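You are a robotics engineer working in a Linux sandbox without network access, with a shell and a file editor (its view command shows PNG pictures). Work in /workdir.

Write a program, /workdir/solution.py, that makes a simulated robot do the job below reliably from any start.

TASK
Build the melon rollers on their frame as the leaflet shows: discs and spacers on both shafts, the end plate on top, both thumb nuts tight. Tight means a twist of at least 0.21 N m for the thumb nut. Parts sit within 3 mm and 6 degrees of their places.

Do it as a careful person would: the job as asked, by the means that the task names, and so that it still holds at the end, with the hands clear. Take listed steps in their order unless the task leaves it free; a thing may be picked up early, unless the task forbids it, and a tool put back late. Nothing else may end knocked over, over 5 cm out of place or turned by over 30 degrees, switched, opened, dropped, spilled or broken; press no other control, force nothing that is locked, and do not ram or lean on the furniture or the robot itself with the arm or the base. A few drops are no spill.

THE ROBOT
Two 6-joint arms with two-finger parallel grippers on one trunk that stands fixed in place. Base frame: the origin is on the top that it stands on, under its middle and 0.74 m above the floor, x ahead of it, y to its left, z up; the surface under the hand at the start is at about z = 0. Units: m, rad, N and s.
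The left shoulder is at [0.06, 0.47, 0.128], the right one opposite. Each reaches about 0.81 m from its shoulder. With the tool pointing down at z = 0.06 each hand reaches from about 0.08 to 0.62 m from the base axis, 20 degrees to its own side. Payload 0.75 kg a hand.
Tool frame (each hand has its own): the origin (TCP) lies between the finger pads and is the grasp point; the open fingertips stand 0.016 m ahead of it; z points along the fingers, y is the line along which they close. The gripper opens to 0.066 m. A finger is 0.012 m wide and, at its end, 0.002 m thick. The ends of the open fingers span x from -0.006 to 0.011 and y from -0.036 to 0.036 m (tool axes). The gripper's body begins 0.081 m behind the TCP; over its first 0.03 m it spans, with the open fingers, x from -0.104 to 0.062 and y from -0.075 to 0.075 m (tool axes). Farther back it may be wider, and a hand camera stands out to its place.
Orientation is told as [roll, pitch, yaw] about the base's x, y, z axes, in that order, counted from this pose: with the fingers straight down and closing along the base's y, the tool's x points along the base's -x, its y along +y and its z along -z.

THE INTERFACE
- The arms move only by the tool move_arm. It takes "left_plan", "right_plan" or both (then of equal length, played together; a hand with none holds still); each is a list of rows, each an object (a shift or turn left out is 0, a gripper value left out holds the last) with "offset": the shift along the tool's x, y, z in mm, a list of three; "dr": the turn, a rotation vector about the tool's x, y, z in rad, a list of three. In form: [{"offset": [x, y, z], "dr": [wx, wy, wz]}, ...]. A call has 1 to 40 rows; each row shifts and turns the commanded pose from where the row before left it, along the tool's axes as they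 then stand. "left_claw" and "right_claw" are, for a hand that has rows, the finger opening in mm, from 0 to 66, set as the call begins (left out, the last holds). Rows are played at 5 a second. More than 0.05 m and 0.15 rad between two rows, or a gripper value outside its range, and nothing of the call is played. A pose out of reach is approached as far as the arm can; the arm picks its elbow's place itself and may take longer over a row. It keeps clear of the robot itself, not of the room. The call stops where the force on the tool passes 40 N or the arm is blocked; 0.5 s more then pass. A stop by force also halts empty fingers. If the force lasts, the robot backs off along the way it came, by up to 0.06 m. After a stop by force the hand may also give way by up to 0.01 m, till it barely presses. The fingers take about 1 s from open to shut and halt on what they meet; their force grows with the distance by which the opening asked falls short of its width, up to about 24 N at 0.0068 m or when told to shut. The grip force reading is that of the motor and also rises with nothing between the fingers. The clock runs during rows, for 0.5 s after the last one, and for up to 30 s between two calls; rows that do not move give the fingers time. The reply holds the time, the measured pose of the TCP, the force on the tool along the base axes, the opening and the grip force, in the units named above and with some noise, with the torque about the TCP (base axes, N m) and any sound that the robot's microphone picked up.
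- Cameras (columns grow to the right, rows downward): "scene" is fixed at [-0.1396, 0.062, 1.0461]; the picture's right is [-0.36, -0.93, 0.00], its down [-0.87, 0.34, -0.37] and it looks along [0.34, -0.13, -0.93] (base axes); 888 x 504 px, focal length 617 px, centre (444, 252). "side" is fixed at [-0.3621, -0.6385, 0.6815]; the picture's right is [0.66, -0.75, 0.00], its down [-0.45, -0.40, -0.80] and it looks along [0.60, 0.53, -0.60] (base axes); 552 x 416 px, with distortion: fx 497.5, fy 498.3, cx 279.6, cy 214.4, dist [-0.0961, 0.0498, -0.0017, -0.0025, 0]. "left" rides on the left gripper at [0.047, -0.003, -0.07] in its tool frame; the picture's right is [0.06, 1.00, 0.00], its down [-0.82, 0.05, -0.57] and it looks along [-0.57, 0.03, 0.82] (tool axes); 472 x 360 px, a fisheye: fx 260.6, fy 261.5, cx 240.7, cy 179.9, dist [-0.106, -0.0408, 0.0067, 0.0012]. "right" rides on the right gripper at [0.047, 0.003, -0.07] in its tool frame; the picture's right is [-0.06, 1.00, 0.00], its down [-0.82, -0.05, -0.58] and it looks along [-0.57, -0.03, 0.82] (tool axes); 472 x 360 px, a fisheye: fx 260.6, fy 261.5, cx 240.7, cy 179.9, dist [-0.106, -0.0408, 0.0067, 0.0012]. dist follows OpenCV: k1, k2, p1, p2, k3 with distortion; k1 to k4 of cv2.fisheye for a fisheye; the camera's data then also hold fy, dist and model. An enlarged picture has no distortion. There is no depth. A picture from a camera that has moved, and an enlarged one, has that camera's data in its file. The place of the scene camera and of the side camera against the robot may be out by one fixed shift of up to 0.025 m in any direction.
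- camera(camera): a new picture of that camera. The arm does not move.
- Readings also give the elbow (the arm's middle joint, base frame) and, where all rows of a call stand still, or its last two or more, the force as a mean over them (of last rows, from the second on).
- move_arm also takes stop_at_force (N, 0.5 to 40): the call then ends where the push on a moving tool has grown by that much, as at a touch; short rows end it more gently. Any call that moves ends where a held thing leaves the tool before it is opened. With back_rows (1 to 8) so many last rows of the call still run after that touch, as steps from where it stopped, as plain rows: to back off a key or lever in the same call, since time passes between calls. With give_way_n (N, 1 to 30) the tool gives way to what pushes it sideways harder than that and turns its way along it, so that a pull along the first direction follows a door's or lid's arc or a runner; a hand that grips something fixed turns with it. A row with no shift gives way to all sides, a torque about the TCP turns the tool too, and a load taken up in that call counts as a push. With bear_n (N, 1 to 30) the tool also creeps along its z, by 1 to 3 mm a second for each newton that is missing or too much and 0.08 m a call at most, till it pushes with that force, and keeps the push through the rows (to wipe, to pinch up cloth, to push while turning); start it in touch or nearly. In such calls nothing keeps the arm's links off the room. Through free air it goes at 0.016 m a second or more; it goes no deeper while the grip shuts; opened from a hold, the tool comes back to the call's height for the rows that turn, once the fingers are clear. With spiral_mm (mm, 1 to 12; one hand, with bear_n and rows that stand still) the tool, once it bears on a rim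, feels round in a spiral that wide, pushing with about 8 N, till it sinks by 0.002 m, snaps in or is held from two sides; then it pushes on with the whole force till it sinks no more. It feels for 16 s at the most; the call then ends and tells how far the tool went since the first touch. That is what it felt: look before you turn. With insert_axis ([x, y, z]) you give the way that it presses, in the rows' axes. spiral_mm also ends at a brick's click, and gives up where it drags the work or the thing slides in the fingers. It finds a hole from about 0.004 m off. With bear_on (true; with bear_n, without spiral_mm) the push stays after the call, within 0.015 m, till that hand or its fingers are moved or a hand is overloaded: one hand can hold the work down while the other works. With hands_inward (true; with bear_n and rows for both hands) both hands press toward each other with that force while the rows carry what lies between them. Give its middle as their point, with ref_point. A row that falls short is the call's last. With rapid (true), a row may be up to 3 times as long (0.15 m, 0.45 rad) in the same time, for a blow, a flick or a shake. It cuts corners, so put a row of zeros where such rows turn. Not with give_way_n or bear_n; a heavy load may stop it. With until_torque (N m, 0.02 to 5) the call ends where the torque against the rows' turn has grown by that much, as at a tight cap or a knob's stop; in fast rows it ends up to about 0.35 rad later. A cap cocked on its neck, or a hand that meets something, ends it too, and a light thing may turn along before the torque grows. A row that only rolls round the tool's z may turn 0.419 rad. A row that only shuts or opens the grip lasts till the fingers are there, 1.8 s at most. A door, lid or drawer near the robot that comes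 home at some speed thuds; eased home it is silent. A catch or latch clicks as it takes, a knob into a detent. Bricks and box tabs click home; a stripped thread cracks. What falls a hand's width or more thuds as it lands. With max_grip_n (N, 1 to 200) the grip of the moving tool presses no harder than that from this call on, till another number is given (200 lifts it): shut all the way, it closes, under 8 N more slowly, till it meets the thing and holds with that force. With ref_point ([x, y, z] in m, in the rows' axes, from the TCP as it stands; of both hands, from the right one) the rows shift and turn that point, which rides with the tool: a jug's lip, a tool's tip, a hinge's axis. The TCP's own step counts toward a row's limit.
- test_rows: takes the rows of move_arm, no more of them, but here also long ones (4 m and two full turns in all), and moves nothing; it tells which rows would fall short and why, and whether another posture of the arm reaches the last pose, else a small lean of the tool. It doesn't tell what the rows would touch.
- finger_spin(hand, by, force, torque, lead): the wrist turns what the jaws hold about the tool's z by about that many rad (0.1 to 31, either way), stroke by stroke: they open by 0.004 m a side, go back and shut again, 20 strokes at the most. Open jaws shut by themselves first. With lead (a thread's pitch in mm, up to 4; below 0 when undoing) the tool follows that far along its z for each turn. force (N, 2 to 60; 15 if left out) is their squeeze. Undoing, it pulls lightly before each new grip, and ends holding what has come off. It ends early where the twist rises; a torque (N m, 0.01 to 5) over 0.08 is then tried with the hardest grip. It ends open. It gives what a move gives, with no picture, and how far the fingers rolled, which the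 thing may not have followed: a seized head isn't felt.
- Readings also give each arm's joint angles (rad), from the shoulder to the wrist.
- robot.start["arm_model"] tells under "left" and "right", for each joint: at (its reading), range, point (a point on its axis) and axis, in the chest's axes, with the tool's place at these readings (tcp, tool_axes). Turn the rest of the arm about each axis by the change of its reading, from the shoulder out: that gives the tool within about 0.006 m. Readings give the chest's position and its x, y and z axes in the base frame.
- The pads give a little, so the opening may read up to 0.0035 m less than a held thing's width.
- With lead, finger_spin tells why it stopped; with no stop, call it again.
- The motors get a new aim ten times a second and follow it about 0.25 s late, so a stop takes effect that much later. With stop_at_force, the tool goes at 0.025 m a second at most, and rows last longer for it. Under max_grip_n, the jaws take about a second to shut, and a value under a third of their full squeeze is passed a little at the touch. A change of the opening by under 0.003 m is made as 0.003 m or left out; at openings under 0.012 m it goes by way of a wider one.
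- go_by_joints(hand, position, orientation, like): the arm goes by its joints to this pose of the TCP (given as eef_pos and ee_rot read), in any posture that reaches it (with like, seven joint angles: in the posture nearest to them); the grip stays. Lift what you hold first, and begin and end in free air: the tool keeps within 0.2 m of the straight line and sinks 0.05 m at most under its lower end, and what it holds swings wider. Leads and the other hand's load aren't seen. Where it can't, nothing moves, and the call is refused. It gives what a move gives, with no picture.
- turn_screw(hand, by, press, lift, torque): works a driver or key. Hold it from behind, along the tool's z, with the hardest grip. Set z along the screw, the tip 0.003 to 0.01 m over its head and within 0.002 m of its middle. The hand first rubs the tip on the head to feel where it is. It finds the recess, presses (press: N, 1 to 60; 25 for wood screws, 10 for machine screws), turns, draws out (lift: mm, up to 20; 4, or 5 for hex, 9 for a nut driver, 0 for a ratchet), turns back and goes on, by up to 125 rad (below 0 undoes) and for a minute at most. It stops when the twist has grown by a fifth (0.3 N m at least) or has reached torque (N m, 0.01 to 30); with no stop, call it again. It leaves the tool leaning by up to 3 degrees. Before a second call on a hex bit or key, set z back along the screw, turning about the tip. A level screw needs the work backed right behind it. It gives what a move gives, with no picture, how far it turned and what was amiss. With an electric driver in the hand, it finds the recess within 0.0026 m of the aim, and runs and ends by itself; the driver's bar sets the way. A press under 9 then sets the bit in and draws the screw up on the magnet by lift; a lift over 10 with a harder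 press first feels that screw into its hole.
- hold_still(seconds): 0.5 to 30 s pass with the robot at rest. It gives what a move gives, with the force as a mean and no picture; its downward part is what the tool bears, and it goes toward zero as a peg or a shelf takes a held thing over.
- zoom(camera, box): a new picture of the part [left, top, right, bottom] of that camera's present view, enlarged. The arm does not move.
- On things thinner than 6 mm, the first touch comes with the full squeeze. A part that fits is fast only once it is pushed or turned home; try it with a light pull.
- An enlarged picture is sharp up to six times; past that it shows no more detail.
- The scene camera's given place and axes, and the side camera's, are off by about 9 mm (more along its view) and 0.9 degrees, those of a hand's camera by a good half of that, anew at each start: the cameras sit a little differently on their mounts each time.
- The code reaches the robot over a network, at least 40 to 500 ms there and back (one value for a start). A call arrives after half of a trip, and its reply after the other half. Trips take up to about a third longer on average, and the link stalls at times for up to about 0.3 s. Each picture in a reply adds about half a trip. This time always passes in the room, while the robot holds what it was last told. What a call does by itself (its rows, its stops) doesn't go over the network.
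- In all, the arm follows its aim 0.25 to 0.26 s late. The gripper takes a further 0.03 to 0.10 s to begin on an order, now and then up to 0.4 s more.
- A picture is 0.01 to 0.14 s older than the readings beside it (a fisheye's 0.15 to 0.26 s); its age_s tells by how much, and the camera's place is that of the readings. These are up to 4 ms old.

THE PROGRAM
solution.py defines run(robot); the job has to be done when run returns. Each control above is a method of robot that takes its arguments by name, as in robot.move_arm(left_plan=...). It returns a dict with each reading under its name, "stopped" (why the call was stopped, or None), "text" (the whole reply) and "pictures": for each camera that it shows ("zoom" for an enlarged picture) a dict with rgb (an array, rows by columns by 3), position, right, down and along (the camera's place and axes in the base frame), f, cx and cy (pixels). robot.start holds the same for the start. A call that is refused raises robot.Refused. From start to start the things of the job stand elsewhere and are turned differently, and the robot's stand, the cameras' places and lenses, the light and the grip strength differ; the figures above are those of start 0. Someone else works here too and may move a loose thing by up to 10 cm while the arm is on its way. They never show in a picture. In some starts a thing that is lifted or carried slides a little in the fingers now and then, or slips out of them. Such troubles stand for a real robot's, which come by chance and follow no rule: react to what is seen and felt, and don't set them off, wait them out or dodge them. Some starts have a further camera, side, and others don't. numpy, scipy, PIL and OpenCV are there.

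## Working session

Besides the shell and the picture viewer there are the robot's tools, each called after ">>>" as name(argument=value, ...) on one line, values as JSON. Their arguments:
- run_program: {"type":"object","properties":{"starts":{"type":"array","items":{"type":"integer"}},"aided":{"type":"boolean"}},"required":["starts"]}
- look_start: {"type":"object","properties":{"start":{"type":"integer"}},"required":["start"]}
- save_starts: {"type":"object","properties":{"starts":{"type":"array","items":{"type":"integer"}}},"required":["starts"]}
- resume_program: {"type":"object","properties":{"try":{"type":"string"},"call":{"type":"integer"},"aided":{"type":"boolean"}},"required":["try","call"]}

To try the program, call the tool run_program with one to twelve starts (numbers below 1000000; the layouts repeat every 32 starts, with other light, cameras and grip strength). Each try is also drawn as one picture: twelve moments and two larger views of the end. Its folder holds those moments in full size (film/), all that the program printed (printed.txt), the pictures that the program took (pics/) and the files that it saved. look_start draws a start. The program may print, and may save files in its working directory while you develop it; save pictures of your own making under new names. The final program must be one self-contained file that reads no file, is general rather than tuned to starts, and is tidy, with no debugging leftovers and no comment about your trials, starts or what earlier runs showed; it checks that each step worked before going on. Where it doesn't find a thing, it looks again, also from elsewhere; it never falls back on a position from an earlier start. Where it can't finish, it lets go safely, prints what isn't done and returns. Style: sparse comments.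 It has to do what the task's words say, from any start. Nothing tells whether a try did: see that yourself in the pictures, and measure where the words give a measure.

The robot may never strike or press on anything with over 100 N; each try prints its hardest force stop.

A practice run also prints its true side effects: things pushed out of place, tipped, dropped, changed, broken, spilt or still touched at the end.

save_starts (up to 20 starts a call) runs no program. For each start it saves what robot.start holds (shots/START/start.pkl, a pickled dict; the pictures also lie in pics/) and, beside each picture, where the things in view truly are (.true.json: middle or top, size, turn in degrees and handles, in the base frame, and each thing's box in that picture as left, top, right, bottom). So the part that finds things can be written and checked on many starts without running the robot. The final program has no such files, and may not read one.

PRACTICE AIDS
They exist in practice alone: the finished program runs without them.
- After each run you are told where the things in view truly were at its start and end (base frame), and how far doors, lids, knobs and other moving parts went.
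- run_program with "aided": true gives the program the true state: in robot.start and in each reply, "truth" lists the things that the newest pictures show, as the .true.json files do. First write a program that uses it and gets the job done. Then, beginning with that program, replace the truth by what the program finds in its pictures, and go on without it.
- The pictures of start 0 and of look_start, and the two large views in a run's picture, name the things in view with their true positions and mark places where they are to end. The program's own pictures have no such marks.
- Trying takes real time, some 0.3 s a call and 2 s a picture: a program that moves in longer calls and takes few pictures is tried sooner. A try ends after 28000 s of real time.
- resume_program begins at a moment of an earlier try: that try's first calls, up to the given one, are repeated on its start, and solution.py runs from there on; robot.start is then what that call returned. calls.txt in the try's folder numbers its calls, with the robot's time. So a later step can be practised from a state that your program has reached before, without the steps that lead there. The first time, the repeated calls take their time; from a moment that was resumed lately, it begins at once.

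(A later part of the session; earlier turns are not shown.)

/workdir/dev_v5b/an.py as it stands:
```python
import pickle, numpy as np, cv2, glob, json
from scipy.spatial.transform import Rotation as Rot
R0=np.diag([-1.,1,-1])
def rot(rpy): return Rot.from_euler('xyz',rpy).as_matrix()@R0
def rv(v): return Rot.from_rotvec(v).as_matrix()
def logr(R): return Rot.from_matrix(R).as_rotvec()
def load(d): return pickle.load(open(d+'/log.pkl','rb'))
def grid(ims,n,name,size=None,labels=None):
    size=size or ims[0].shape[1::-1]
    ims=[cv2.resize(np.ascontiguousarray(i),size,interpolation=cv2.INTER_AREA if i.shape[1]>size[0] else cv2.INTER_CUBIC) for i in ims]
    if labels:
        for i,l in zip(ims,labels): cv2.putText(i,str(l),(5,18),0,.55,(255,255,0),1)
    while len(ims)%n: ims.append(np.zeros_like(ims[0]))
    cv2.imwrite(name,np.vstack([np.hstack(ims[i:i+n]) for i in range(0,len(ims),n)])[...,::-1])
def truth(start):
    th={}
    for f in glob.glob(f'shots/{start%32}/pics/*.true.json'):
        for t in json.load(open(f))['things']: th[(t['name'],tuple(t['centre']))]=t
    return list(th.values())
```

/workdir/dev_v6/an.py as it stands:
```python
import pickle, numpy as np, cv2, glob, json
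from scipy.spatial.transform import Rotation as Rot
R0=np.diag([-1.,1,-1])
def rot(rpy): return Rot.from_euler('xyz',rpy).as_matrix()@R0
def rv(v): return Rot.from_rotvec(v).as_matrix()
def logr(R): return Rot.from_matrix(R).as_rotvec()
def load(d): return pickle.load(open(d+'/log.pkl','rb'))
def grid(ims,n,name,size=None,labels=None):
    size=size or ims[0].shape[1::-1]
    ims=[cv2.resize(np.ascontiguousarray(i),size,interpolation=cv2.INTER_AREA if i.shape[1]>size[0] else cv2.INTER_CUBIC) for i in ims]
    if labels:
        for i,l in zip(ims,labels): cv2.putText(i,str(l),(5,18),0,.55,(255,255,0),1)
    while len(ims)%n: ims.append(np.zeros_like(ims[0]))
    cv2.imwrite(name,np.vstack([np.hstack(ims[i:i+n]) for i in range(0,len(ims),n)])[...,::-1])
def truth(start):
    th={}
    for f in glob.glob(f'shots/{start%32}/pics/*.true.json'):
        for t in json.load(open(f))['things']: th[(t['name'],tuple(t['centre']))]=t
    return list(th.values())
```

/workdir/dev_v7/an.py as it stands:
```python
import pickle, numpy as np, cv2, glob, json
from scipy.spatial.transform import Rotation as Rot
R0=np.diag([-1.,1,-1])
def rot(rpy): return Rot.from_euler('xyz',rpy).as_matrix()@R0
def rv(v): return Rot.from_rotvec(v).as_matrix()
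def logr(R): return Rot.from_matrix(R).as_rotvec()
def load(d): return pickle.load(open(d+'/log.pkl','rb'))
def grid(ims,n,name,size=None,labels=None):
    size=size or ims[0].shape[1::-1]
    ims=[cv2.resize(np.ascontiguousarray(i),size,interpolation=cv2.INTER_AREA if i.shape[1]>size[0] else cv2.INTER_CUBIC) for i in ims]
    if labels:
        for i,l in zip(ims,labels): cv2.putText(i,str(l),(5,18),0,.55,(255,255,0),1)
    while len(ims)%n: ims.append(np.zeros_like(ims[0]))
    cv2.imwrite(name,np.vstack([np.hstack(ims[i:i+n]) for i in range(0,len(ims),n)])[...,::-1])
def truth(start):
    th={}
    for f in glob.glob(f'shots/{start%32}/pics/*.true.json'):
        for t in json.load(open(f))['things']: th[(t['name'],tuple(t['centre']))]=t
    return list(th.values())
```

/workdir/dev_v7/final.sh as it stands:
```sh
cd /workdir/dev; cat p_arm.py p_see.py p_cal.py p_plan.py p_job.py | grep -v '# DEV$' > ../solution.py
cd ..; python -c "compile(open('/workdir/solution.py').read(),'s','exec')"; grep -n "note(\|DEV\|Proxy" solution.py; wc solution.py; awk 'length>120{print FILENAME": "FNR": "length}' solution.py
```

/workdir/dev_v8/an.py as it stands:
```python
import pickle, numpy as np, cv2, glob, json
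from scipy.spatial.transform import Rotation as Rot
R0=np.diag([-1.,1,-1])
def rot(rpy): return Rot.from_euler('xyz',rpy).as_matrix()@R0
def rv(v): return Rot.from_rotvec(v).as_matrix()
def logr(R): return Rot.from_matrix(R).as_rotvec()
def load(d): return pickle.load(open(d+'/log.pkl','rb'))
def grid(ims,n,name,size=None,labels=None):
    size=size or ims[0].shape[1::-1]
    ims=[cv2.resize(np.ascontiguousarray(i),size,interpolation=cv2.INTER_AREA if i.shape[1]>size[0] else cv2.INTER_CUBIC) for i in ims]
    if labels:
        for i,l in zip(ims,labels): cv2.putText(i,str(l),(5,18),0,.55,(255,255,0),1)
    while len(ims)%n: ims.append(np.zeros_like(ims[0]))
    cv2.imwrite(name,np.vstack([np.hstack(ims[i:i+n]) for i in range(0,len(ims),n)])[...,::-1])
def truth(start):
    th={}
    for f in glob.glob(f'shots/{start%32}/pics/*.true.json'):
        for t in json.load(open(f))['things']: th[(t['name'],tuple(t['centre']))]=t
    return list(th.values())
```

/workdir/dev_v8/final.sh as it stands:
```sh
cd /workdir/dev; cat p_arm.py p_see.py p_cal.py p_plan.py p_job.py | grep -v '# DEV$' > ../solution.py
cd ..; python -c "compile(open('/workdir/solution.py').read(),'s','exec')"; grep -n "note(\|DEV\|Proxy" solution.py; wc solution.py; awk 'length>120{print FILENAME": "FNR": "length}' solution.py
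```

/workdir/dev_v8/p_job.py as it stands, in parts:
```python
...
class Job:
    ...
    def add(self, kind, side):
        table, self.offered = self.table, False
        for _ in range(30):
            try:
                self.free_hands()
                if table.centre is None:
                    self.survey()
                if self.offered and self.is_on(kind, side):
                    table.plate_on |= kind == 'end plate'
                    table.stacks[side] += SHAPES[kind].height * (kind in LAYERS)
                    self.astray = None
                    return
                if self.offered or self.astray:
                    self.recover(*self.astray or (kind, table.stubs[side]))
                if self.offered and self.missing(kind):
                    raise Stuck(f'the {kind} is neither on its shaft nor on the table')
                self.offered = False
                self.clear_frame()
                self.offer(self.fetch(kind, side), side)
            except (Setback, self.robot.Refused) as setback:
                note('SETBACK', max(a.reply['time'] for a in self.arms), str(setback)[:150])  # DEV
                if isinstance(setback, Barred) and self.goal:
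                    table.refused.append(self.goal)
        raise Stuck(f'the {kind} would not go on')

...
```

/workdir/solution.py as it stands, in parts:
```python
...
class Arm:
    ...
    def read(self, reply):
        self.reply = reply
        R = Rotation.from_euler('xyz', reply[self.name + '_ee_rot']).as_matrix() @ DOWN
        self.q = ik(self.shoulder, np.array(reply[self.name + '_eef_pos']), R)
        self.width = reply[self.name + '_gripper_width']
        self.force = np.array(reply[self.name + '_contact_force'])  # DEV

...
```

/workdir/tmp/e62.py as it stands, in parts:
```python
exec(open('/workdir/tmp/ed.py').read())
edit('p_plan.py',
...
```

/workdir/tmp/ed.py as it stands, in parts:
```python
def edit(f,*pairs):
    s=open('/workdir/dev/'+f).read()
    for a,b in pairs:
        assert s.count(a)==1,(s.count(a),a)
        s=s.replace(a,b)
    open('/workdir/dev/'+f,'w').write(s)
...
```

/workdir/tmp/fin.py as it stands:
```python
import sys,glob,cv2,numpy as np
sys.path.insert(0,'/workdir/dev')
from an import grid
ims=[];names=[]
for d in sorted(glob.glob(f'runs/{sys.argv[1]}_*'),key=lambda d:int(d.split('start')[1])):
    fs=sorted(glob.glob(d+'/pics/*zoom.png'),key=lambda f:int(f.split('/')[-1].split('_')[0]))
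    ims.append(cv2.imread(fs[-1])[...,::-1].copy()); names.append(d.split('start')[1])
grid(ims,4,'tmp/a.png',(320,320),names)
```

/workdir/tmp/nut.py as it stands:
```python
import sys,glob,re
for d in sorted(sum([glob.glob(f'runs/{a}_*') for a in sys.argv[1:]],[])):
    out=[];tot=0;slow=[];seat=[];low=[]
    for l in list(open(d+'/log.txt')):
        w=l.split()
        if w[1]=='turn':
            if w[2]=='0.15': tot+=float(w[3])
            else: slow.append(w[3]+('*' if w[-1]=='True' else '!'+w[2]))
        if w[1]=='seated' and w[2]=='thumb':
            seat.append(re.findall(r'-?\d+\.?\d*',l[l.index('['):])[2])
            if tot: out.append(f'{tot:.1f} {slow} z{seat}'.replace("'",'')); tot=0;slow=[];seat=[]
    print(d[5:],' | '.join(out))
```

>>> run_program(starts=[80018,81012,82005,83001,84030,85031,86027,87020,88019,89021,90017,91013])

```text
start 80018: the program ran to its end; ended at 1505 s after 914 calls; force stops 0; side effects: none; picture: runs/063_start80018/film.png
truly, at the start (base frame, m): large disc middle [0.174, -0.291, 0.009], turned -170.0 degrees; large disc middle [0.262, 0.139, 0.009], turned -100.0 degrees; medium disc middle [0.46, -0.141, 0.009], turned 129.0 degrees; medium disc middle [0.158, 0.066, 0.009], turned -67.0 degrees; small disc middle [0.36, 0.264, 0.009], turned -115.0 degrees; small disc middle [0.202, -0.087, 0.009], turned -30.0 degrees; spacer sleeve middle [0.187, 0.209, 0.01], turned 5.0 degrees; spacer sleeve middle [0.223, 0.295, 0.01], turned 143.0 degrees; small disc middle [0.416, -0.346, 0.009], turned 83.0 degrees; small disc middle [0.196, -0.153, 0.009], turned -105.0 degrees; medium disc middle [0.374, -0.112, 0.009], turned -89.0 degrees; medium disc middle [0.315, -0.259, 0.009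], turned 94.0 degrees; large disc middle [0.392, 0.185, 0.009], turned 31.0 degrees; large disc middle [0.299, -0.458, 0.009], turned -7.0 degrees; end plate middle [0.416, 0.041, 0.006], turned 0.0 degrees; thumb nut middle [0.17, -0.006, 0.009], turned -124.0 degrees
truly, at the end (base frame, m): large disc middle [0.275, -0.044, 0.021], turned -165.0 degrees; large disc middle [0.276, 0.045, 0.125], turned -110.0 degrees; medium disc middle [0.275, 0.044, 0.037], turned -45.0 degrees; small disc middle [0.275, 0.044, 0.054], turned -137.0 degrees; small disc middle [0.275, 0.044, 0.091], turned 77.0 degrees; spacer sleeve middle [0.274, -0.043, 0.073], turned -34.0 degrees; spacer sleeve middle [0.275, 0.044, 0.073], turned 135.0 degrees; small disc middle [0.274, -0.044, 0.054], turned 124.0 degrees; small disc middle [0.275, -0.043, 0.091], turned -111.0 degrees; medium disc middle [0.275, -0.044, 0.037], turned -75.0 degrees; medium disc middle [0.275, -0.043, 0.108], turned 104.0 degrees; large disc middle [0.275, 0.044, 0.021], turned 15.0 degrees; large disc middle [0.275, -0.044, 0.125], turned 47.0 degrees; end plate middle [0.274, 0.001, 0.142], turned 89.0 degrees; thumb nut middle [0.275, 0.044, 0.156], turned 36.0 degrees; thumb nut middle [0.275, -0.044, 0.156], turned -167.0 degrees
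time 1505.2 left 0 noticed medium disc [124.   38.4  17. ] 1.8972911989437093|SETBACK 836.4 the part is no longer there|sound , [0.0, 1.0, 0.0], [0.0, 0.0, 1.0]] heard: thud stopped in row 7 (left han|SETBACK 1049.7 stopped in row 7 (left hand): the held thing left the tool; the c|noticed end plate [173.3  97.6  12. ] 3.525213016118699

start 81012: the program ran to its end; ended at 1408 s after 882 calls; force stops 0; side effects: none; picture: runs/063_start81012/film.png
truly, at the start (base frame, m): large disc middle [0.378, -0.272, 0.009], turned -58.0 degrees; large disc middle [0.393, 0.39, 0.009], turned -142.0 degrees; medium disc middle [0.485, -0.019, 0.009], turned 169.0 degrees; medium disc middle [0.488, 0.047, 0.009], turned -175.0 degrees; small disc middle [0.185, 0.059, 0.009], turned 124.0 degrees; small disc middle [0.452, -0.442, 0.009], turned 52.0 degrees; spacer sleeve middle [0.263, 0.215, 0.01], turned -51.0 degrees; spacer sleeve middle [0.201, 0.274, 0.01], turned 71.0 degrees; small disc middle [0.31, -0.422, 0.009], turned 167.0 degrees; small disc middle [0.362, -0.348, 0.009], turned -158.0 degrees; medium disc middle [0.459, 0.207, 0.009], turned 142.0 degrees; medium disc middle [0.474, -0.244, 0.009], turned -90.0 degrees; large disc middle [0.18, 0.346, 0.009], turned 120.0 degrees; large disc middle [0.264, -0.186, 0.009], turned 167.0 degrees; end plate middle [0.384, 0.006, 0.006], turned -104.0 degrees; thumb nut middle [0.455, 0.282, 0.009], turned -166.0 degrees
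truly, at the end (base frame, m): large disc middle [0.275, -0.045, 0.125], turned -29.0 degrees; large disc middle [0.275, 0.044, 0.021], turned 167.0 degrees; medium disc middle [0.275, -0.044, 0.108], turned -166.0 degrees; medium disc middle [0.275, 0.044, 0.108], turned 167.0 degrees; small disc middle [0.275, 0.044, 0.054], turned 125.0 degrees; small disc middle [0.275, 0.043, 0.091], turned 115.0 degrees; spacer sleeve middle [0.274, -0.045, 0.073], turned -96.0 degrees; spacer sleeve middle [0.275, 0.044, 0.073], turned 65.0 degrees; small disc middle [0.275, -0.044, 0.091], turned -140.0 degrees; small disc middle [0.275, -0.045, 0.054], turned -118.0 degrees; medium disc middle [0.275, 0.043, 0.037], turned 110.0 degrees; medium disc middle [0.275, -0.045, 0.037], turned -57.0 degrees; large disc middle [0.276, 0.044, 0.125], turned 96.0 degrees; large disc middle [0.275, -0.044, 0.021], turned 172.0 degrees; end plate middle [0.275, -0.001, 0.142], turned 90.0 degrees; thumb nut middle [0.275, 0.043, 0.156], turned -132.0 degrees
time 1407.5 left 0

start 82005: the program ran to its end; ended at 1755 s after 969 calls; force stops 0; side effects: none; picture: runs/063_start82005/film.png
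truly, at the start (base frame, m): large disc middle [0.201, -0.035, 0.009], turned 170.0 degrees; large disc middle [0.53, 0.388, 0.009], turned -167.0 degrees; medium disc middle [0.164, -0.135, 0.009], turned 179.0 degrees; medium disc middle [0.175, 0.131, 0.009], turned -148.0 degrees; small disc middle [0.449, 0.087, 0.009], turned 100.0 degrees; small disc middle [0.459, 0.01, 0.009], turned 89.0 degrees; spacer sleeve middle [0.397, 0.279, 0.01], turned 141.0 degrees; spacer sleeve middle [0.257, 0.187, 0.01], turned 171.0 degrees; small disc middle [0.446, -0.096, 0.009], turned -123.0 degrees; small disc middle [0.502, -0.197, 0.009], turned 69.0 degrees; medium disc middle [0.278, 0.383, 0.009], turned -68.0 degrees; medium disc middle [0.342, -0.194, 0.009], turned 31.0 degrees; large disc middle [0.451, 0.207, 0.009], turned -114.0 degrees; large disc middle [0.198, -0.311, 0.009], turned 75.0 degrees; end plate middle [0.365, 0.031, 0.006], turned 79.0 degrees; thumb nut middle [0.186, 0.435, 0.009], turned 124.0 degrees
truly, at the end (base frame, m): large disc middle [0.275, 0.095, 0.125], turned -177.0 degrees; large disc middle [0.274, 0.007, 0.125], turned -170.0 degrees; medium disc middle [0.275, 0.006, 0.037], turned 93.0 degrees; medium disc middle [0.275, 0.094, 0.037], turned -138.0 degrees; spacer sleeve middle [0.275, 0.007, 0.073], turned 157.0 degrees; spacer sleeve middle [0.275, 0.095, 0.073], turned 165.0 degrees; small disc middle [0.275, 0.094, 0.091], turned -73.0 degrees; small disc middle [0.274, 0.007, 0.054], turned 29.0 degrees; medium disc middle [0.275, 0.094, 0.108], turned -107.0 degrees; medium disc middle [0.274, 0.006, 0.108], turned -25.0 degrees; large disc middle [0.275, 0.094, 0.021], turned -138.0 degrees; large disc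 middle [0.275, 0.006, 0.021], turned 6.0 degrees; end plate middle [0.275, 0.051, 0.142], turned 90.0 degrees; thumb nut middle [0.275, 0.094, 0.156], turned 167.0 degrees; thumb nut middle [0.274, 0.006, 0.156], turned -161.0 degrees; folding rule middle [0.645, -0.42, 0.017], turned -96.0 degrees
time 1754.9 left 0 noticed end plate [367.6   2.7  12. ] 1.8849537681732378|SETBACK 195.5 the part is no longer there

start 83001: the program ran to its end; ended at 1392 s after 880 calls; force stops 0; side effects: none; picture: runs/063_start83001/film.png
truly, at the start (base frame, m): large disc middle [0.237, -0.271, 0.009], turned 7.0 degrees; large disc middle [0.29, 0.207, 0.009], turned 162.0 degrees; medium disc middle [0.1, -0.234, 0.009], turned 73.0 degrees; medium disc middle [0.201, 0.442, 0.009], turned -103.0 degrees; small disc middle [0.216, 0.221, 0.009], turned -175.0 degrees; small disc middle [0.492, -0.383, 0.009], turned 94.0 degrees; spacer sleeve middle [0.29, 0.37, 0.01], turned 33.0 degrees; spacer sleeve middle [0.384, 0.199, 0.01], turned 155.0 degrees; small disc middle [0.237, 0.125, 0.009], turned 144.0 degrees; small disc middle [0.319, -0.397, 0.009], turned -88.0 degrees; medium disc middle [0.471, 0.023, 0.009], turned 20.0 degrees; medium disc middle [0.259, -0.174, 0.009], turned -49.0 degrees; large disc middle [0.035, 0.153, 0.009], turned -119.0 degrees; large disc middle [0.133, -0.081, 0.009], turned -13.0 degrees; end plate middle [0.433, -0.115, 0.006], turned -45.0 degrees; thumb nut middle [0.126, 0.128, 0.009], turned -76.0 degrees
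truly, at the end (base frame, m): large disc middle [0.275, -0.044, 0.125], turned 17.0 degrees; large disc middle [0.275, 0.044, 0.021], turned 152.0 degrees; medium disc middle [0.275, -0.044, 0.037], turned 44.0 degrees; medium disc middle [0.276, 0.044, 0.108], turned 179.0 degrees; small disc middle [0.276, 0.044, 0.054], turned -174.0 degrees; small disc middle [0.275, -0.044, 0.091], turned 152.0 degrees; spacer sleeve middle [0.275, 0.044, 0.073], turned -4.0 degrees; spacer sleeve middle [0.275, -0.044, 0.073], turned 96.0 degrees; small disc middle [0.275, 0.044, 0.091], turned 146.0 degrees; small disc middle [0.274, -0.044, 0.054], turned -45.0 degrees; medium disc middle [0.275, -0.044, 0.108], turned -27.0 degrees; medium disc middle [0.275, 0.044, 0.037], turned -6.0 degrees; large disc middle [0.276, 0.044, 0.125], turned -83.0 degrees; large disc middle [0.275, -0.044, 0.021], turned -34.0 degrees; end plate middle [0.275, -0.001, 0.142], turned -91.0 degrees; thumb nut middle [0.276, 0.044, 0.156], turned 5.0 degrees
time 1391.8 left 0

start 84030: the program ran to its end; ended at 1544 s after 971 calls; force stops 0; side effects: none; picture: runs/063_start84030/film.png
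truly, at the start (base frame, m): large disc middle [0.497, -0.179, 0.009], turned -152.0 degrees; large disc middle [0.39, 0.255, 0.009], turned -146.0 degrees; medium disc middle [0.04, -0.115, 0.009], turned 10.0 degrees; medium disc middle [0.087, 0.318, 0.009], turned 130.0 degrees; small disc middle [0.209, 0.091, 0.009], turned 98.0 degrees; small disc middle [0.112, -0.094, 0.009], turned -154.0 degrees; spacer sleeve middle [0.387, 0.165, 0.01], turned 56.0 degrees; spacer sleeve middle [0.323, 0.153, 0.01], turned -51.0 degrees; small disc middle [0.226, -0.383, 0.009], turned 121.0 degrees; small disc middle [0.337, -0.203, 0.009], turned -8.0 degrees; medium disc middle [0.058, 0.105, 0.009], turned 4.0 degrees; medium disc middle [0.404, -0.111, 0.009], turned 137.0 degrees; large disc middle [0.482, 0.224, 0.009], turned -142.0 degrees; large disc middle [0.361, -0.42, 0.009], turned -44.0 degrees; end plate middle [0.445, -0.001, 0.006], turned -177.0 degrees; thumb nut middle [0.468, 0.123, 0.009], turned 78.0 degrees
truly, at the end (base frame, m): large disc middle [0.274, -0.044, 0.125], turned -129.0 degrees; large disc middle [0.276, 0.044, 0.125], turned -171.0 degrees; medium disc middle [0.274, -0.044, 0.108], turned -15.0 degrees; medium disc middle [0.275, 0.045, 0.108], turned 128.0 degrees; small disc middle [0.276, 0.044, 0.054], turned 105.0 degrees; small disc middle [0.275, -0.043, 0.054], turned -164.0 degrees; spacer sleeve middle [0.276, 0.044, 0.073], turned 39.0 degrees; spacer sleeve middle [0.274, -0.044, 0.073], turned -116.0 degrees; small disc middle [0.276, 0.044, 0.091], turned 151.0 degrees; small disc middle [0.275, -0.044, 0.091], turned 8.0 degrees; medium disc middle [0.276, 0.045, 0.037], turned 18.0 degrees; medium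 disc middle [0.275, -0.044, 0.037], turned 150.0 degrees; large disc middle [0.276, 0.044, 0.021], turned -164.0 degrees; large disc middle [0.275, -0.044, 0.021], turned 11.0 degrees; end plate middle [0.274, 0.0, 0.142], turned 89.0 degrees; thumb nut middle [0.275, 0.044, 0.156], turned 119.0 degrees
time 1543.7 left 0

start 85031: the program ran to its end; ended at 1503 s after 957 calls; force stops 0; side effects: none; picture: runs/063_start85031/film.png
truly, at the start (base frame, m): large disc middle [0.255, -0.374, 0.009], turned -61.0 degrees; large disc middle [0.341, 0.287, 0.009], turned 90.0 degrees; medium disc middle [0.365, -0.487, 0.009], turned 24.0 degrees; medium disc middle [0.342, 0.037, 0.009], turned -72.0 degrees; small disc middle [0.0, 0.088, 0.009], turned -16.0 degrees; small disc middle [0.159, -0.187, 0.009], turned -52.0 degrees; spacer sleeve middle [0.429, -0.089, 0.01], turned 0.0 degrees; spacer sleeve middle [0.442, 0.264, 0.01], turned 74.0 degrees; small disc middle [0.413, -0.241, 0.009], turned 20.0 degrees; small disc middle [0.117, -0.051, 0.009], turned -44.0 degrees; medium disc middle [0.078, 0.277, 0.009], turned -25.0 degrees; medium disc middle [0.246, -0.286, 0.009], turned 8.0 degrees; large disc middle [0.242, 0.254, 0.009], turned -160.0 degrees; large disc middle [0.043, -0.265, 0.009], turned -76.0 degrees; end plate middle [0.33, -0.115, 0.006], turned 103.0 degrees; thumb nut middle [0.266, 0.122, 0.009], turned -32.0 degrees
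truly, at the end (base frame, m): large disc middle [0.224, -0.094, 0.021], turned -64.0 degrees; large disc middle [0.226, -0.006, 0.125], turned 13.0 degrees; medium disc middle [0.225, -0.094, 0.108], turned 97.0 degrees; medium disc middle [0.226, -0.006, 0.108], turned -125.0 degrees; small disc middle [0.226, -0.007, 0.091], turned -76.0 degrees; small disc middle [0.224, -0.094, 0.091], turned -64.0 degrees; spacer sleeve middle [0.224, -0.094, 0.073], turned 24.0 degrees; spacer sleeve middle [0.226, -0.007, 0.073], turned 1.0 degrees; small disc middle [0.225, -0.007, 0.054], turned 54.0 degrees; small disc middle [0.225, -0.095, 0.054], turned -58.0 degrees; medium disc middle [0.226, -0.007, 0.037], turned -49.0 degrees; medium disc middle [0.225, -0.094, 0.037], turned 26.0 degrees; large disc middle [0.226, -0.006, 0.021], turned 146.0 degrees; large disc middle [0.224, -0.095, 0.125], turned -100.0 degrees; end plate middle [0.224, -0.05, 0.142], turned 89.0 degrees; thumb nut middle [0.225, -0.007, 0.156], turned 17.0 degrees
time 1502.8 left 0 noticed large disc [ 206.4 -329.3   17. ] 1.8018864108207628|SETBACK 170.5 the part is no longer there

start 86027: the program ran to its end; ended at 1471 s after 930 calls; force stops 0; side effects: none; picture: runs/063_start86027/film.png
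truly, at the start (base frame, m): large disc middle [0.192, -0.155, 0.009], turned 131.0 degrees; large disc middle [0.319, 0.329, 0.009], turned -8.0 degrees; medium disc middle [0.516, -0.315, 0.009], turned 147.0 degrees; medium disc middle [0.208, 0.106, 0.009], turned -88.0 degrees; small disc middle [0.348, 0.017, 0.009], turned 50.0 degrees; small disc middle [0.276, -0.452, 0.009], turned 103.0 degrees; spacer sleeve middle [0.417, 0.094, 0.01], turned -13.0 degrees; spacer sleeve middle [0.471, 0.228, 0.01], turned -23.0 degrees; small disc middle [0.297, -0.215, 0.009], turned 30.0 degrees; small disc middle [0.463, -0.388, 0.009], turned -77.0 degrees; medium disc middle [0.221, 0.368, 0.009], turned 170.0 degrees; medium disc middle [0.203, -0.292, 0.009], turned -99.0 degrees; large disc middle [0.325, 0.164, 0.009], turned -49.0 degrees; large disc middle [0.342, -0.348, 0.009], turned -147.0 degrees; end plate middle [0.412, -0.11, 0.006], turned 92.0 degrees; thumb nut middle [0.188, 0.469, 0.009], turned 36.0 degrees
truly, at the end (base frame, m): large disc middle [0.275, -0.043, 0.021], turned 125.0 degrees; large disc middle [0.275, 0.044, 0.021], turned -42.0 degrees; medium disc middle [0.275, -0.043, 0.108], turned -172.0 degrees; medium disc middle [0.275, 0.044, 0.108], turned -78.0 degrees; small disc middle [0.275, -0.044, 0.054], turned -45.0 degrees; small disc middle [0.275, -0.044, 0.091], turned 162.0 degrees; spacer sleeve middle [0.274, -0.043, 0.073], turned -61.0 degrees; spacer sleeve middle [0.275, 0.044, 0.073], turned -54.0 degrees; small disc middle [0.276, 0.044, 0.054], turned 76.0 degrees; small disc middle [0.275, 0.044, 0.091], turned -13.0 degrees; medium disc middle [0.275, 0.044, 0.037], turned 138.0 degrees; medium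 disc middle [0.275, -0.044, 0.037], turned -75.0 degrees; large disc middle [0.276, 0.045, 0.125], turned -58.0 degrees; large disc middle [0.274, -0.044, 0.125], turned -109.0 degrees; end plate middle [0.275, 0.0, 0.142], turned -91.0 degrees; thumb nut middle [0.275, 0.044, 0.156], turned -38.0 degrees
time 1471.4 left 0 noticed medium disc [ 253.6 -313.6   17. ] 0.9063452740123372|SETBACK 308.1 the part is no longer there|SETBACK 1274.9 the part had to be drawn away from the robot first

start 87020: the program ran to its end; ended at 1438 s after 889 calls; force stops 0; side effects: none; picture: runs/063_start87020/film.png
truly, at the start (base frame, m): large disc middle [0.263, -0.122, 0.009], turned -12.0 degrees; large disc middle [0.269, 0.242, 0.009], turned 94.0 degrees; medium disc middle [0.396, -0.146, 0.009], turned 63.0 degrees; medium disc middle [0.005, 0.104, 0.009], turned -126.0 degrees; small disc middle [0.268, 0.463, 0.009], turned -48.0 degrees; small disc middle [0.135, -0.102, 0.009], turned 99.0 degrees; spacer sleeve middle [0.289, 0.069, 0.01], turned 175.0 degrees; spacer sleeve middle [0.028, 0.228, 0.01], turned 83.0 degrees; small disc middle [0.444, 0.121, 0.009], turned -56.0 degrees; small disc middle [0.12, -0.355, 0.009], turned -114.0 degrees; medium disc middle [0.046, 0.343, 0.009], turned -28.0 degrees; medium disc middle [0.416, 0.218, 0.009], turned -35.0 degrees; large disc middle [0.438, 0.005, 0.009], turned -59.0 degrees; large disc middle [0.361, -0.314, 0.009], turned -175.0 degrees; end plate middle [0.35, 0.05, 0.006], turned -87.0 degrees; thumb nut middle [0.362, 0.434, 0.009], turned 54.0 degrees
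truly, at the end (base frame, m): large disc middle [0.226, 0.006, 0.021], turned -45.0 degrees; large disc middle [0.226, 0.094, 0.021], turned 66.0 degrees; medium disc middle [0.226, 0.006, 0.037], turned 45.0 degrees; medium disc middle [0.225, 0.007, 0.108], turned -96.0 degrees; small disc middle [0.226, 0.094, 0.054], turned -115.0 degrees; small disc middle [0.226, 0.007, 0.054], turned 45.0 degrees; spacer sleeve middle [0.226, 0.094, 0.073], turned 165.0 degrees; spacer sleeve middle [0.225, 0.007, 0.073], turned 112.0 degrees; small disc middle [0.225, 0.007, 0.091], turned -85.0 degrees; small disc middle [0.226, 0.094, 0.091], turned 137.0 degrees; medium disc middle [0.225, 0.095, 0.108], turned -2.0 degrees; medium disc middle [0.226, 0.095, 0.037], turned -70.0 degrees; large disc middle [0.225, 0.095, 0.125], turned -35.0 degrees; large disc middle [0.225, 0.006, 0.125], turned 179.0 degrees; end plate middle [0.226, 0.05, 0.142], turned -90.0 degrees; thumb nut middle [0.225, 0.006, 0.156], turned 49.0 degrees
time 1438.2 left 0 SETBACK 799.0 the part had to be drawn away from the robot first

start 88019: the program ran to its end; ended at 1564 s after 869 calls; force stops 0; side effects: none; picture: runs/063_start88019/film.png
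truly, at the start (base frame, m): large disc middle [0.354, 0.04, 0.009], turned 154.0 degrees; large disc middle [0.508, 0.28, 0.009], turned 79.0 degrees; medium disc middle [0.38, -0.178, 0.009], turned -69.0 degrees; medium disc middle [0.478, 0.136, 0.009], turned 63.0 degrees; small disc middle [0.177, 0.091, 0.009], turned 123.0 degrees; small disc middle [0.107, -0.225, 0.009], turned 130.0 degrees; spacer sleeve middle [0.408, 0.405, 0.01], turned -27.0 degrees; spacer sleeve middle [0.251, 0.299, 0.01], turned 99.0 degrees; small disc middle [0.166, -0.159, 0.009], turned -110.0 degrees; small disc middle [0.442, -0.263, 0.009], turned 91.0 degrees; medium disc middle [0.331, 0.261, 0.009], turned -69.0 degrees; medium disc middle [0.372, -0.085, 0.009], turned -52.0 degrees; large disc middle [0.365, 0.161, 0.009], turned 25.0 degrees; large disc middle [0.469, -0.433, 0.009], turned 122.0 degrees; end plate middle [0.454, -0.02, 0.006], turned 90.0 degrees; thumb nut middle [0.177, 0.266, 0.009], turned 52.0 degrees
truly, at the end (base frame, m): large disc middle [0.276, 0.044, 0.125], turned 140.0 degrees; large disc middle [0.274, -0.044, 0.125], turned 1.0 degrees; medium disc middle [0.274, -0.043, 0.108], turned -51.0 degrees; medium disc middle [0.276, 0.044, 0.108], turned 45.0 degrees; small disc middle [0.275, 0.044, 0.054], turned 136.0 degrees; small disc middle [0.275, -0.044, 0.054], turned 104.0 degrees; spacer sleeve middle [0.275, 0.044, 0.073], turned -74.0 degrees; spacer sleeve middle [0.274, -0.044, 0.073], turned 36.0 degrees; small disc middle [0.275, 0.044, 0.091], turned -86.0 degrees; small disc middle [0.275, -0.044, 0.091], turned 123.0 degrees; medium disc middle [0.275, 0.044, 0.037], turned -93.0 degrees; medium disc middle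 [0.274, -0.044, 0.037], turned -46.0 degrees; large disc middle [0.275, 0.044, 0.021], turned 13.0 degrees; large disc middle [0.274, -0.044, 0.021], turned 176.0 degrees; end plate middle [0.275, 0.001, 0.142], turned -91.0 degrees; thumb nut middle [0.275, 0.044, 0.156], turned 108.0 degrees
time 1563.6 left 0

start 89021: the program ran to its end; ended at 1528 s after 952 calls; force stops 0; side effects: none; picture: runs/063_start89021/film.png
truly, at the start (base frame, m): large disc middle [0.282, -0.089, 0.009], turned 54.0 degrees; large disc middle [0.388, 0.248, 0.009], turned -26.0 degrees; medium disc middle [0.379, -0.101, 0.009], turned 99.0 degrees; medium disc middle [0.044, 0.154, 0.009], turned -56.0 degrees; small disc middle [0.515, 0.287, 0.009], turned -85.0 degrees; small disc middle [0.502, 0.03, 0.009], turned 26.0 degrees; spacer sleeve middle [0.211, 0.139, 0.01], turned -171.0 degrees; spacer sleeve middle [0.499, 0.361, 0.01], turned 63.0 degrees; small disc middle [0.602, -0.158, 0.009], turned 83.0 degrees; small disc middle [0.168, 0.072, 0.009], turned 10.0 degrees; medium disc middle [0.202, 0.42, 0.009], turned -19.0 degrees; medium disc middle [0.3, -0.338, 0.009], turned 139.0 degrees; large disc middle [0.285, 0.443, 0.009], turned -48.0 degrees; large disc middle [0.088, -0.157, 0.009], turned -55.0 degrees; end plate middle [0.403, 0.094, 0.006], turned -79.0 degrees; thumb nut middle [0.129, 0.142, 0.009], turned 133.0 degrees
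truly, at the end (base frame, m): large disc middle [0.275, 0.057, 0.125], turned 96.0 degrees; large disc middle [0.275, 0.057, 0.021], turned -47.0 degrees; medium disc middle [0.276, 0.145, 0.037], turned 150.0 degrees; medium disc middle [0.274, 0.057, 0.037], turned -1.0 degrees; small disc middle [0.276, 0.145, 0.054], turned -111.0 degrees; small disc middle [0.275, 0.057, 0.091], turned 44.0 degrees; spacer sleeve middle [0.275, 0.144, 0.073], turned 160.0 degrees; spacer sleeve middle [0.275, 0.056, 0.073], turned 16.0 degrees; small disc middle [0.276, 0.144, 0.091], turned 147.0 degrees; small disc middle [0.275, 0.056, 0.054], turned 23.0 degrees; medium disc middle [0.275, 0.056, 0.108], turned -58.0 degrees; medium disc middle [0.275, 0.145, 0.108], turned -150.0 degrees; large disc middle [0.276, 0.145, 0.021], turned -104.0 degrees; large disc middle [0.275, 0.145, 0.125], turned -41.0 degrees; end plate middle [0.275, 0.101, 0.142], turned -91.0 degrees; thumb nut middle [0.275, 0.057, 0.156], turned -149.0 degrees
time 1527.9 left 0 noticed medium disc [ -7.9 228.3  17. ] 1.6205998556957173|SETBACK 273.7 the part is no longer there

start 90017: the program ran to its end; ended at 1810 s after 1045 calls; force stops 0; side effects: none; picture: runs/063_start90017/film.png
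truly, at the start (base frame, m): large disc middle [0.351, -0.216, 0.009], turned -160.0 degrees; large disc middle [0.098, 0.08, 0.009], turned 72.0 degrees; medium disc middle [0.147, -0.284, 0.009], turned -140.0 degrees; medium disc middle [0.428, 0.269, 0.009], turned 22.0 degrees; small disc middle [0.399, 0.06, 0.009], turned -180.0 degrees; small disc middle [0.254, -0.292, 0.009], turned 139.0 degrees; spacer sleeve middle [0.305, 0.281, 0.01], turned -53.0 degrees; spacer sleeve middle [0.209, 0.273, 0.01], turned -176.0 degrees; small disc middle [0.301, -0.09, 0.009], turned 78.0 degrees; small disc middle [0.171, -0.185, 0.009], turned -21.0 degrees; medium disc middle [0.11, 0.283, 0.009], turned -61.0 degrees; medium disc middle [0.211, -0.425, 0.009], turned -149.0 degrees; large disc middle [0.191, 0.37, 0.009], turned 23.0 degrees; large disc middle [0.355, -0.423, 0.009], turned 70.0 degrees; end plate middle [0.287, 0.156, 0.006], turned -94.0 degrees; thumb nut middle [0.447, -0.019, 0.009], turned 27.0 degrees
truly, at the end (base frame, m): large disc middle [0.226, -0.094, 0.021], turned -138.0 degrees; large disc middle [0.226, -0.006, 0.021], turned 54.0 degrees; medium disc middle [0.226, -0.094, 0.037], turned -129.0 degrees; medium disc middle [0.226, -0.006, 0.108], turned -51.0 degrees; small disc middle [0.226, -0.006, 0.054], turned -167.0 degrees; small disc middle [0.226, -0.094, 0.054], turned 165.0 degrees; spacer sleeve middle [0.226, -0.006, 0.073], turned -116.0 degrees; spacer sleeve middle [0.226, -0.093, 0.073], turned 132.0 degrees; small disc middle [0.226, -0.006, 0.091], turned 52.0 degrees; small disc middle [0.226, -0.094, 0.091], turned -27.0 degrees; medium disc middle [0.226, -0.006, 0.037], turned -93.0 degrees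; medium disc middle [0.226, -0.093, 0.108], turned -179.0 degrees; large disc middle [0.226, -0.006, 0.125], turned -147.0 degrees; large disc middle [0.226, -0.094, 0.125], turned 120.0 degrees; end plate middle [0.225, -0.05, 0.142], turned -90.0 degrees; thumb nut middle [0.226, -0.006, 0.156], turned 20.0 degrees
time 1809.5 left 0

start 91013: the program ran to its end; ended at 1296 s after 805 calls; force stops 0; side effects: none; picture: runs/063_start91013/film.png
truly, at the start (base frame, m): large disc middle [0.014, -0.269, 0.009], turned 5.0 degrees; large disc middle [0.355, 0.301, 0.009], turned 28.0 degrees; medium disc middle [0.292, -0.404, 0.009], turned 27.0 degrees; medium disc middle [0.119, 0.142, 0.009], turned 131.0 degrees; small disc middle [0.306, -0.102, 0.009], turned -52.0 degrees; small disc middle [0.347, -0.331, 0.009], turned 146.0 degrees; spacer sleeve middle [0.393, 0.127, 0.01], turned 18.0 degrees; spacer sleeve middle [0.06, -0.062, 0.01], turned 143.0 degrees; small disc middle [0.382, -0.035, 0.009], turned 124.0 degrees; small disc middle [0.384, -0.118, 0.009], turned 105.0 degrees; medium disc middle [0.087, 0.224, 0.009], turned 13.0 degrees; medium disc middle [0.205, -0.144, 0.009], turned -116.0 degrees; large disc middle [0.283, 0.202, 0.009], turned 157.0 degrees; large disc middle [0.153, -0.285, 0.009], turned -98.0 degrees; end plate middle [0.273, 0.026, 0.006], turned -75.0 degrees; thumb nut middle [0.22, 0.345, 0.009], turned 9.0 degrees
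truly, at the end (base frame, m): large disc middle [0.174, -0.044, 0.125], turned -29.0 degrees; large disc middle [0.175, 0.045, 0.125], turned -12.0 degrees; medium disc middle [0.175, -0.043, 0.108], turned 82.0 degrees; medium disc middle [0.176, 0.044, 0.108], turned 139.0 degrees; small disc middle [0.176, 0.044, 0.054], turned 42.0 degrees; small disc middle [0.175, -0.044, 0.054], turned -175.0 degrees; spacer sleeve middle [0.175, -0.043, 0.073], turned 51.0 degrees; spacer sleeve middle [0.176, 0.044, 0.073], turned 93.0 degrees; small disc middle [0.175, 0.045, 0.091], turned 77.0 degrees; small disc middle [0.175, -0.044, 0.091], turned 137.0 degrees; medium disc middle [0.175, 0.044, 0.037], turned 32.0 degrees; medium disc middle [0.175, -0.044, 0.037], turned -117.0 degrees; large disc middle [0.175, 0.044, 0.021], turned 136.0 degrees; large disc middle [0.174, -0.043, 0.021], turned -88.0 degrees; end plate middle [0.176, 0.001, 0.142], turned -91.0 degrees; thumb nut middle [0.175, 0.044, 0.156], turned 36.0 degrees
time 1295.5 left 0
```

```bash
cd /workdir; python tmp/nut.py 063; cat runs/063_*/log.txt | grep -v keys > tmp/all.log; grep nutsink tmp/all.log | awk '{print $3,$4}' | tr '\n' ';'; echo; grep " stub " tmp/all.log | awk '{print $NF}' | sort -n | head -6 | tr '\n' ' '; echo; grep " seated " tmp/all.log | sed 's/ \[.[a-z].*//' | awk '{print $NF,$3,$4}' | sort -n | head -6 | tr '\n' ';'; echo;  grep " held [a-z]* *[a-z]* \[" tmp/all.log | awk '{print $NF,$3,$4}' | sort -n | head -6 | tr '\n' ';'; echo; grep " close " tmp/all.log | awk '{print $NF}' | sort -n | head -14 | tr '\n' ' '; echo; grep -c " lower " tmp/all.log; grep -h " cal \| frame " tmp/all.log | cut -c1-120 | awk '{print $2,$3,$4,$NF}' | tr '\n' ';'; python tmp/fin.py 063
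```

```text
063_start80018 36.7 [0.25*, 0.198*] z[3.9, -3.] | 36.5 [0.169*, 0.2*] z[3.6, -3.6]
063_start81012 36.9 [1.157!0.33, 0.077*, 0.072*] z[4., -2.9] | 36.7 [0.543*, 0.573*] z[4.7, -2.]
063_start82005 36.7 [0.494*, 0.052*] z[4.7, -3.4] | 36.6 [0.599*, 0.105*] z[4.3, -3.2]
063_start83001 36.6 [0.407*, 0.446*] z[2.9, -3.7] | 36.6 [0.314*, 0.295*] z[3.6, -3.3]
063_start84030 36.6 [0.406*, 0.41*] z[3., -3.6] | 36.6 [0.288*, 0.306*] z[3.9, -3.]
063_start85031 36.7 [0.618*, 0.147*] z[3.6, -3.1] | 36.6 [0.384*, 0.394*] z[4.5, -2.8]
063_start86027 36.8 [0.08*, 0.097*] z[2.4, -3.9] | 36.8 [0.076*, 0.037*] z[3.9, -3.8]
063_start87020 36.6 [0.409*, 0.407*] z[3.4, -3.5] | 36.6 [0.523*, 0.044*] z[3.9, -3.]
063_start88019 36.6 [0.273*, 0.186*] z[4.5, -1.8] | 36.6 [0.146*, 0.078*] z[3.9, -3.6]
063_start89021 36.6 [0.276*, 0.277*] z[4.1, -3.5] | 36.6 [0.327*, 0.35*] z[3.9, -3.5]
063_start90017 36.6 [0.902*, 0.403*] z[3.1, -4.] | 36.8 [0.674*, 0.689*] z[3., -4.4]
063_start91013 36.9 [0.261*, 0.755*] z[4.1, -3.] | 36.8 [0.598*, 0.076*] z[3., -3.8]
4.9 0.2;4.7 0.4;4.9 0.4;4.3 0.1;4.5 0.5;4.6 0.4;5.0 0.2;5.0 0.8;4.5 0.3;5.1 0.2;4.2 0.3;4.7 0.8;4.5 0.3;4.6 0.2;4.6 0.3;4.8 0.4;4.8 0.4;4.8 0.2;4.4 0.1;4.6 0.2;9.5 4.5;5.4 0.2;7.1 2.6;5.0 0.1;
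0.56 0.56 0.59 0.6 0.61 0.62 
0.49 small disc;0.51 thumb nut;0.52 thumb nut;0.53 thumb nut;0.54 thumb nut;0.56 thumb nut;
0.43 small disc;0.49 thumb nut;0.51 thumb nut;0.51 thumb nut;0.51 thumb nut;0.52 thumb nut;
0.09 0.09 0.1 0.15 0.36 0.53 0.6 0.66 0.66 0.66 0.67 0.68 0.69 0.7 
497
cal 119 12 0.43;frame 0.7408569 [0.3 90.0;cal 98 12 0.61;frame 0.7786725 [0.3 91.0;cal 103 12 0.36;frame 0.61078036 [0.3 90.0;cal 110 12 0.54;frame 0.7565347 [0.3 91.0;cal 94 11 0.64;frame 0.73927796 [ 90.0;cal 102 12 0.51;frame 0.75564253 [ 90.0;cal 111 12 0.66;frame 0.73822784 [0.3 91.0;cal 101 12 0.55;frame 0.74998206 [0.2 91.0;cal 106 12 0.33;frame 0.75862503 [ 90.0;cal 99 12 0.53;frame 0.72558224 [0.3 91.0;cal 99 12 0.55;frame 0.7343242 [ 90.0;cal 117 12 0.61;frame 0.72401947 [0.2 90.0;
```

View /workdir/tmp/a.png

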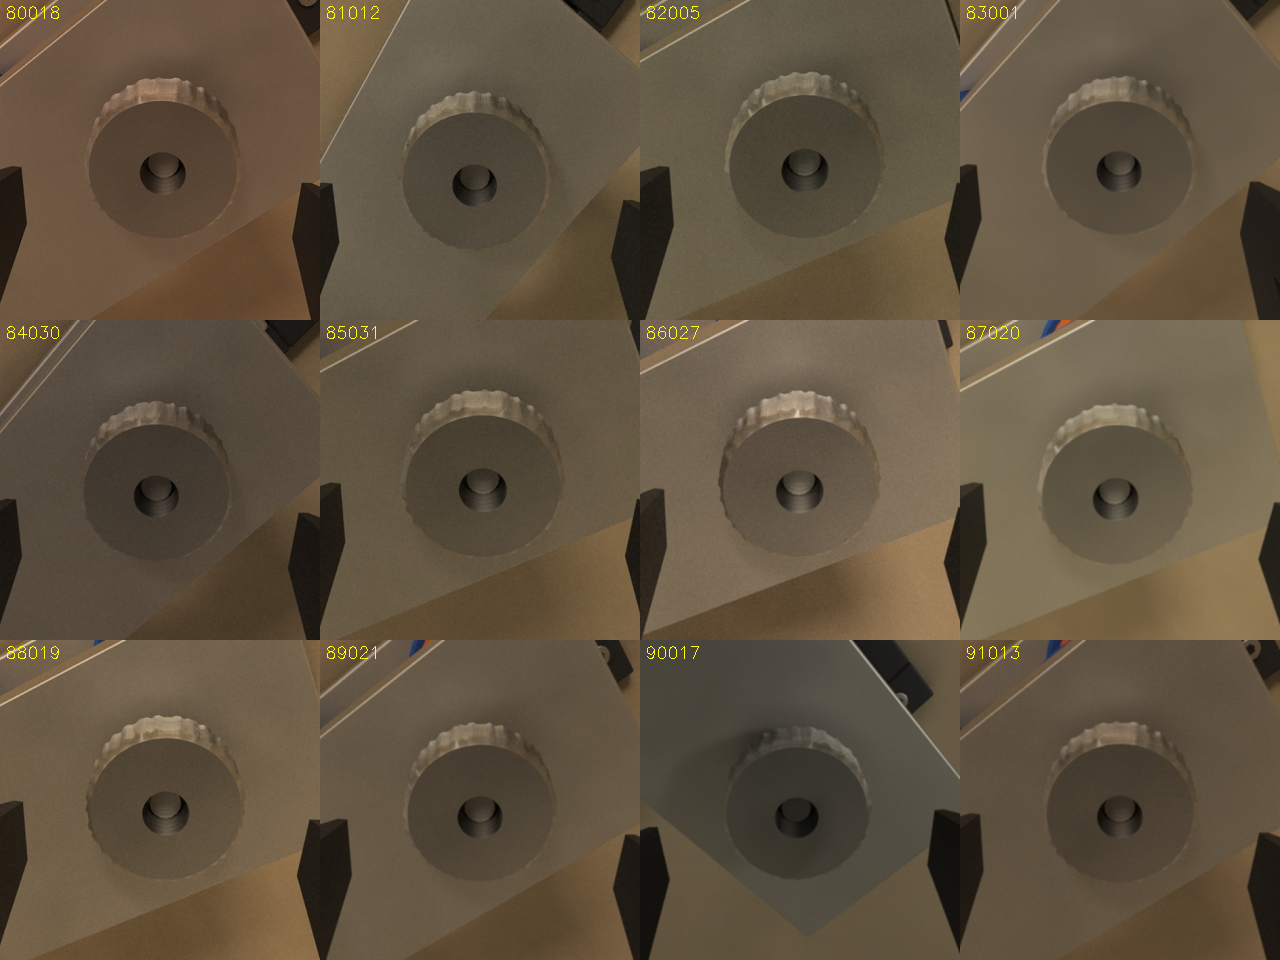

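```bash
cd /workdir; cat > tmp/e63.py <<'E'
exec(open('/workdir/tmp/ed.py').read())
edit('p_job.py',
('''                if isinstance(setback, Barred) and self.goal:
''','''                print(f'Trying the {kind} again: {setback}')
                if isinstance(setback, Barred) and self.goal:
'''))
E
python tmp/e63.py; bash dev/final.sh; cp solution.py tmp/final_f.py; rm -rf dev_v8; cp -r dev dev_v8; python -m pyflakes solution.py 2>&1 | head
```

```text
 1484  9318 72056 solution.py
python3.13: No module named pyflakes
```

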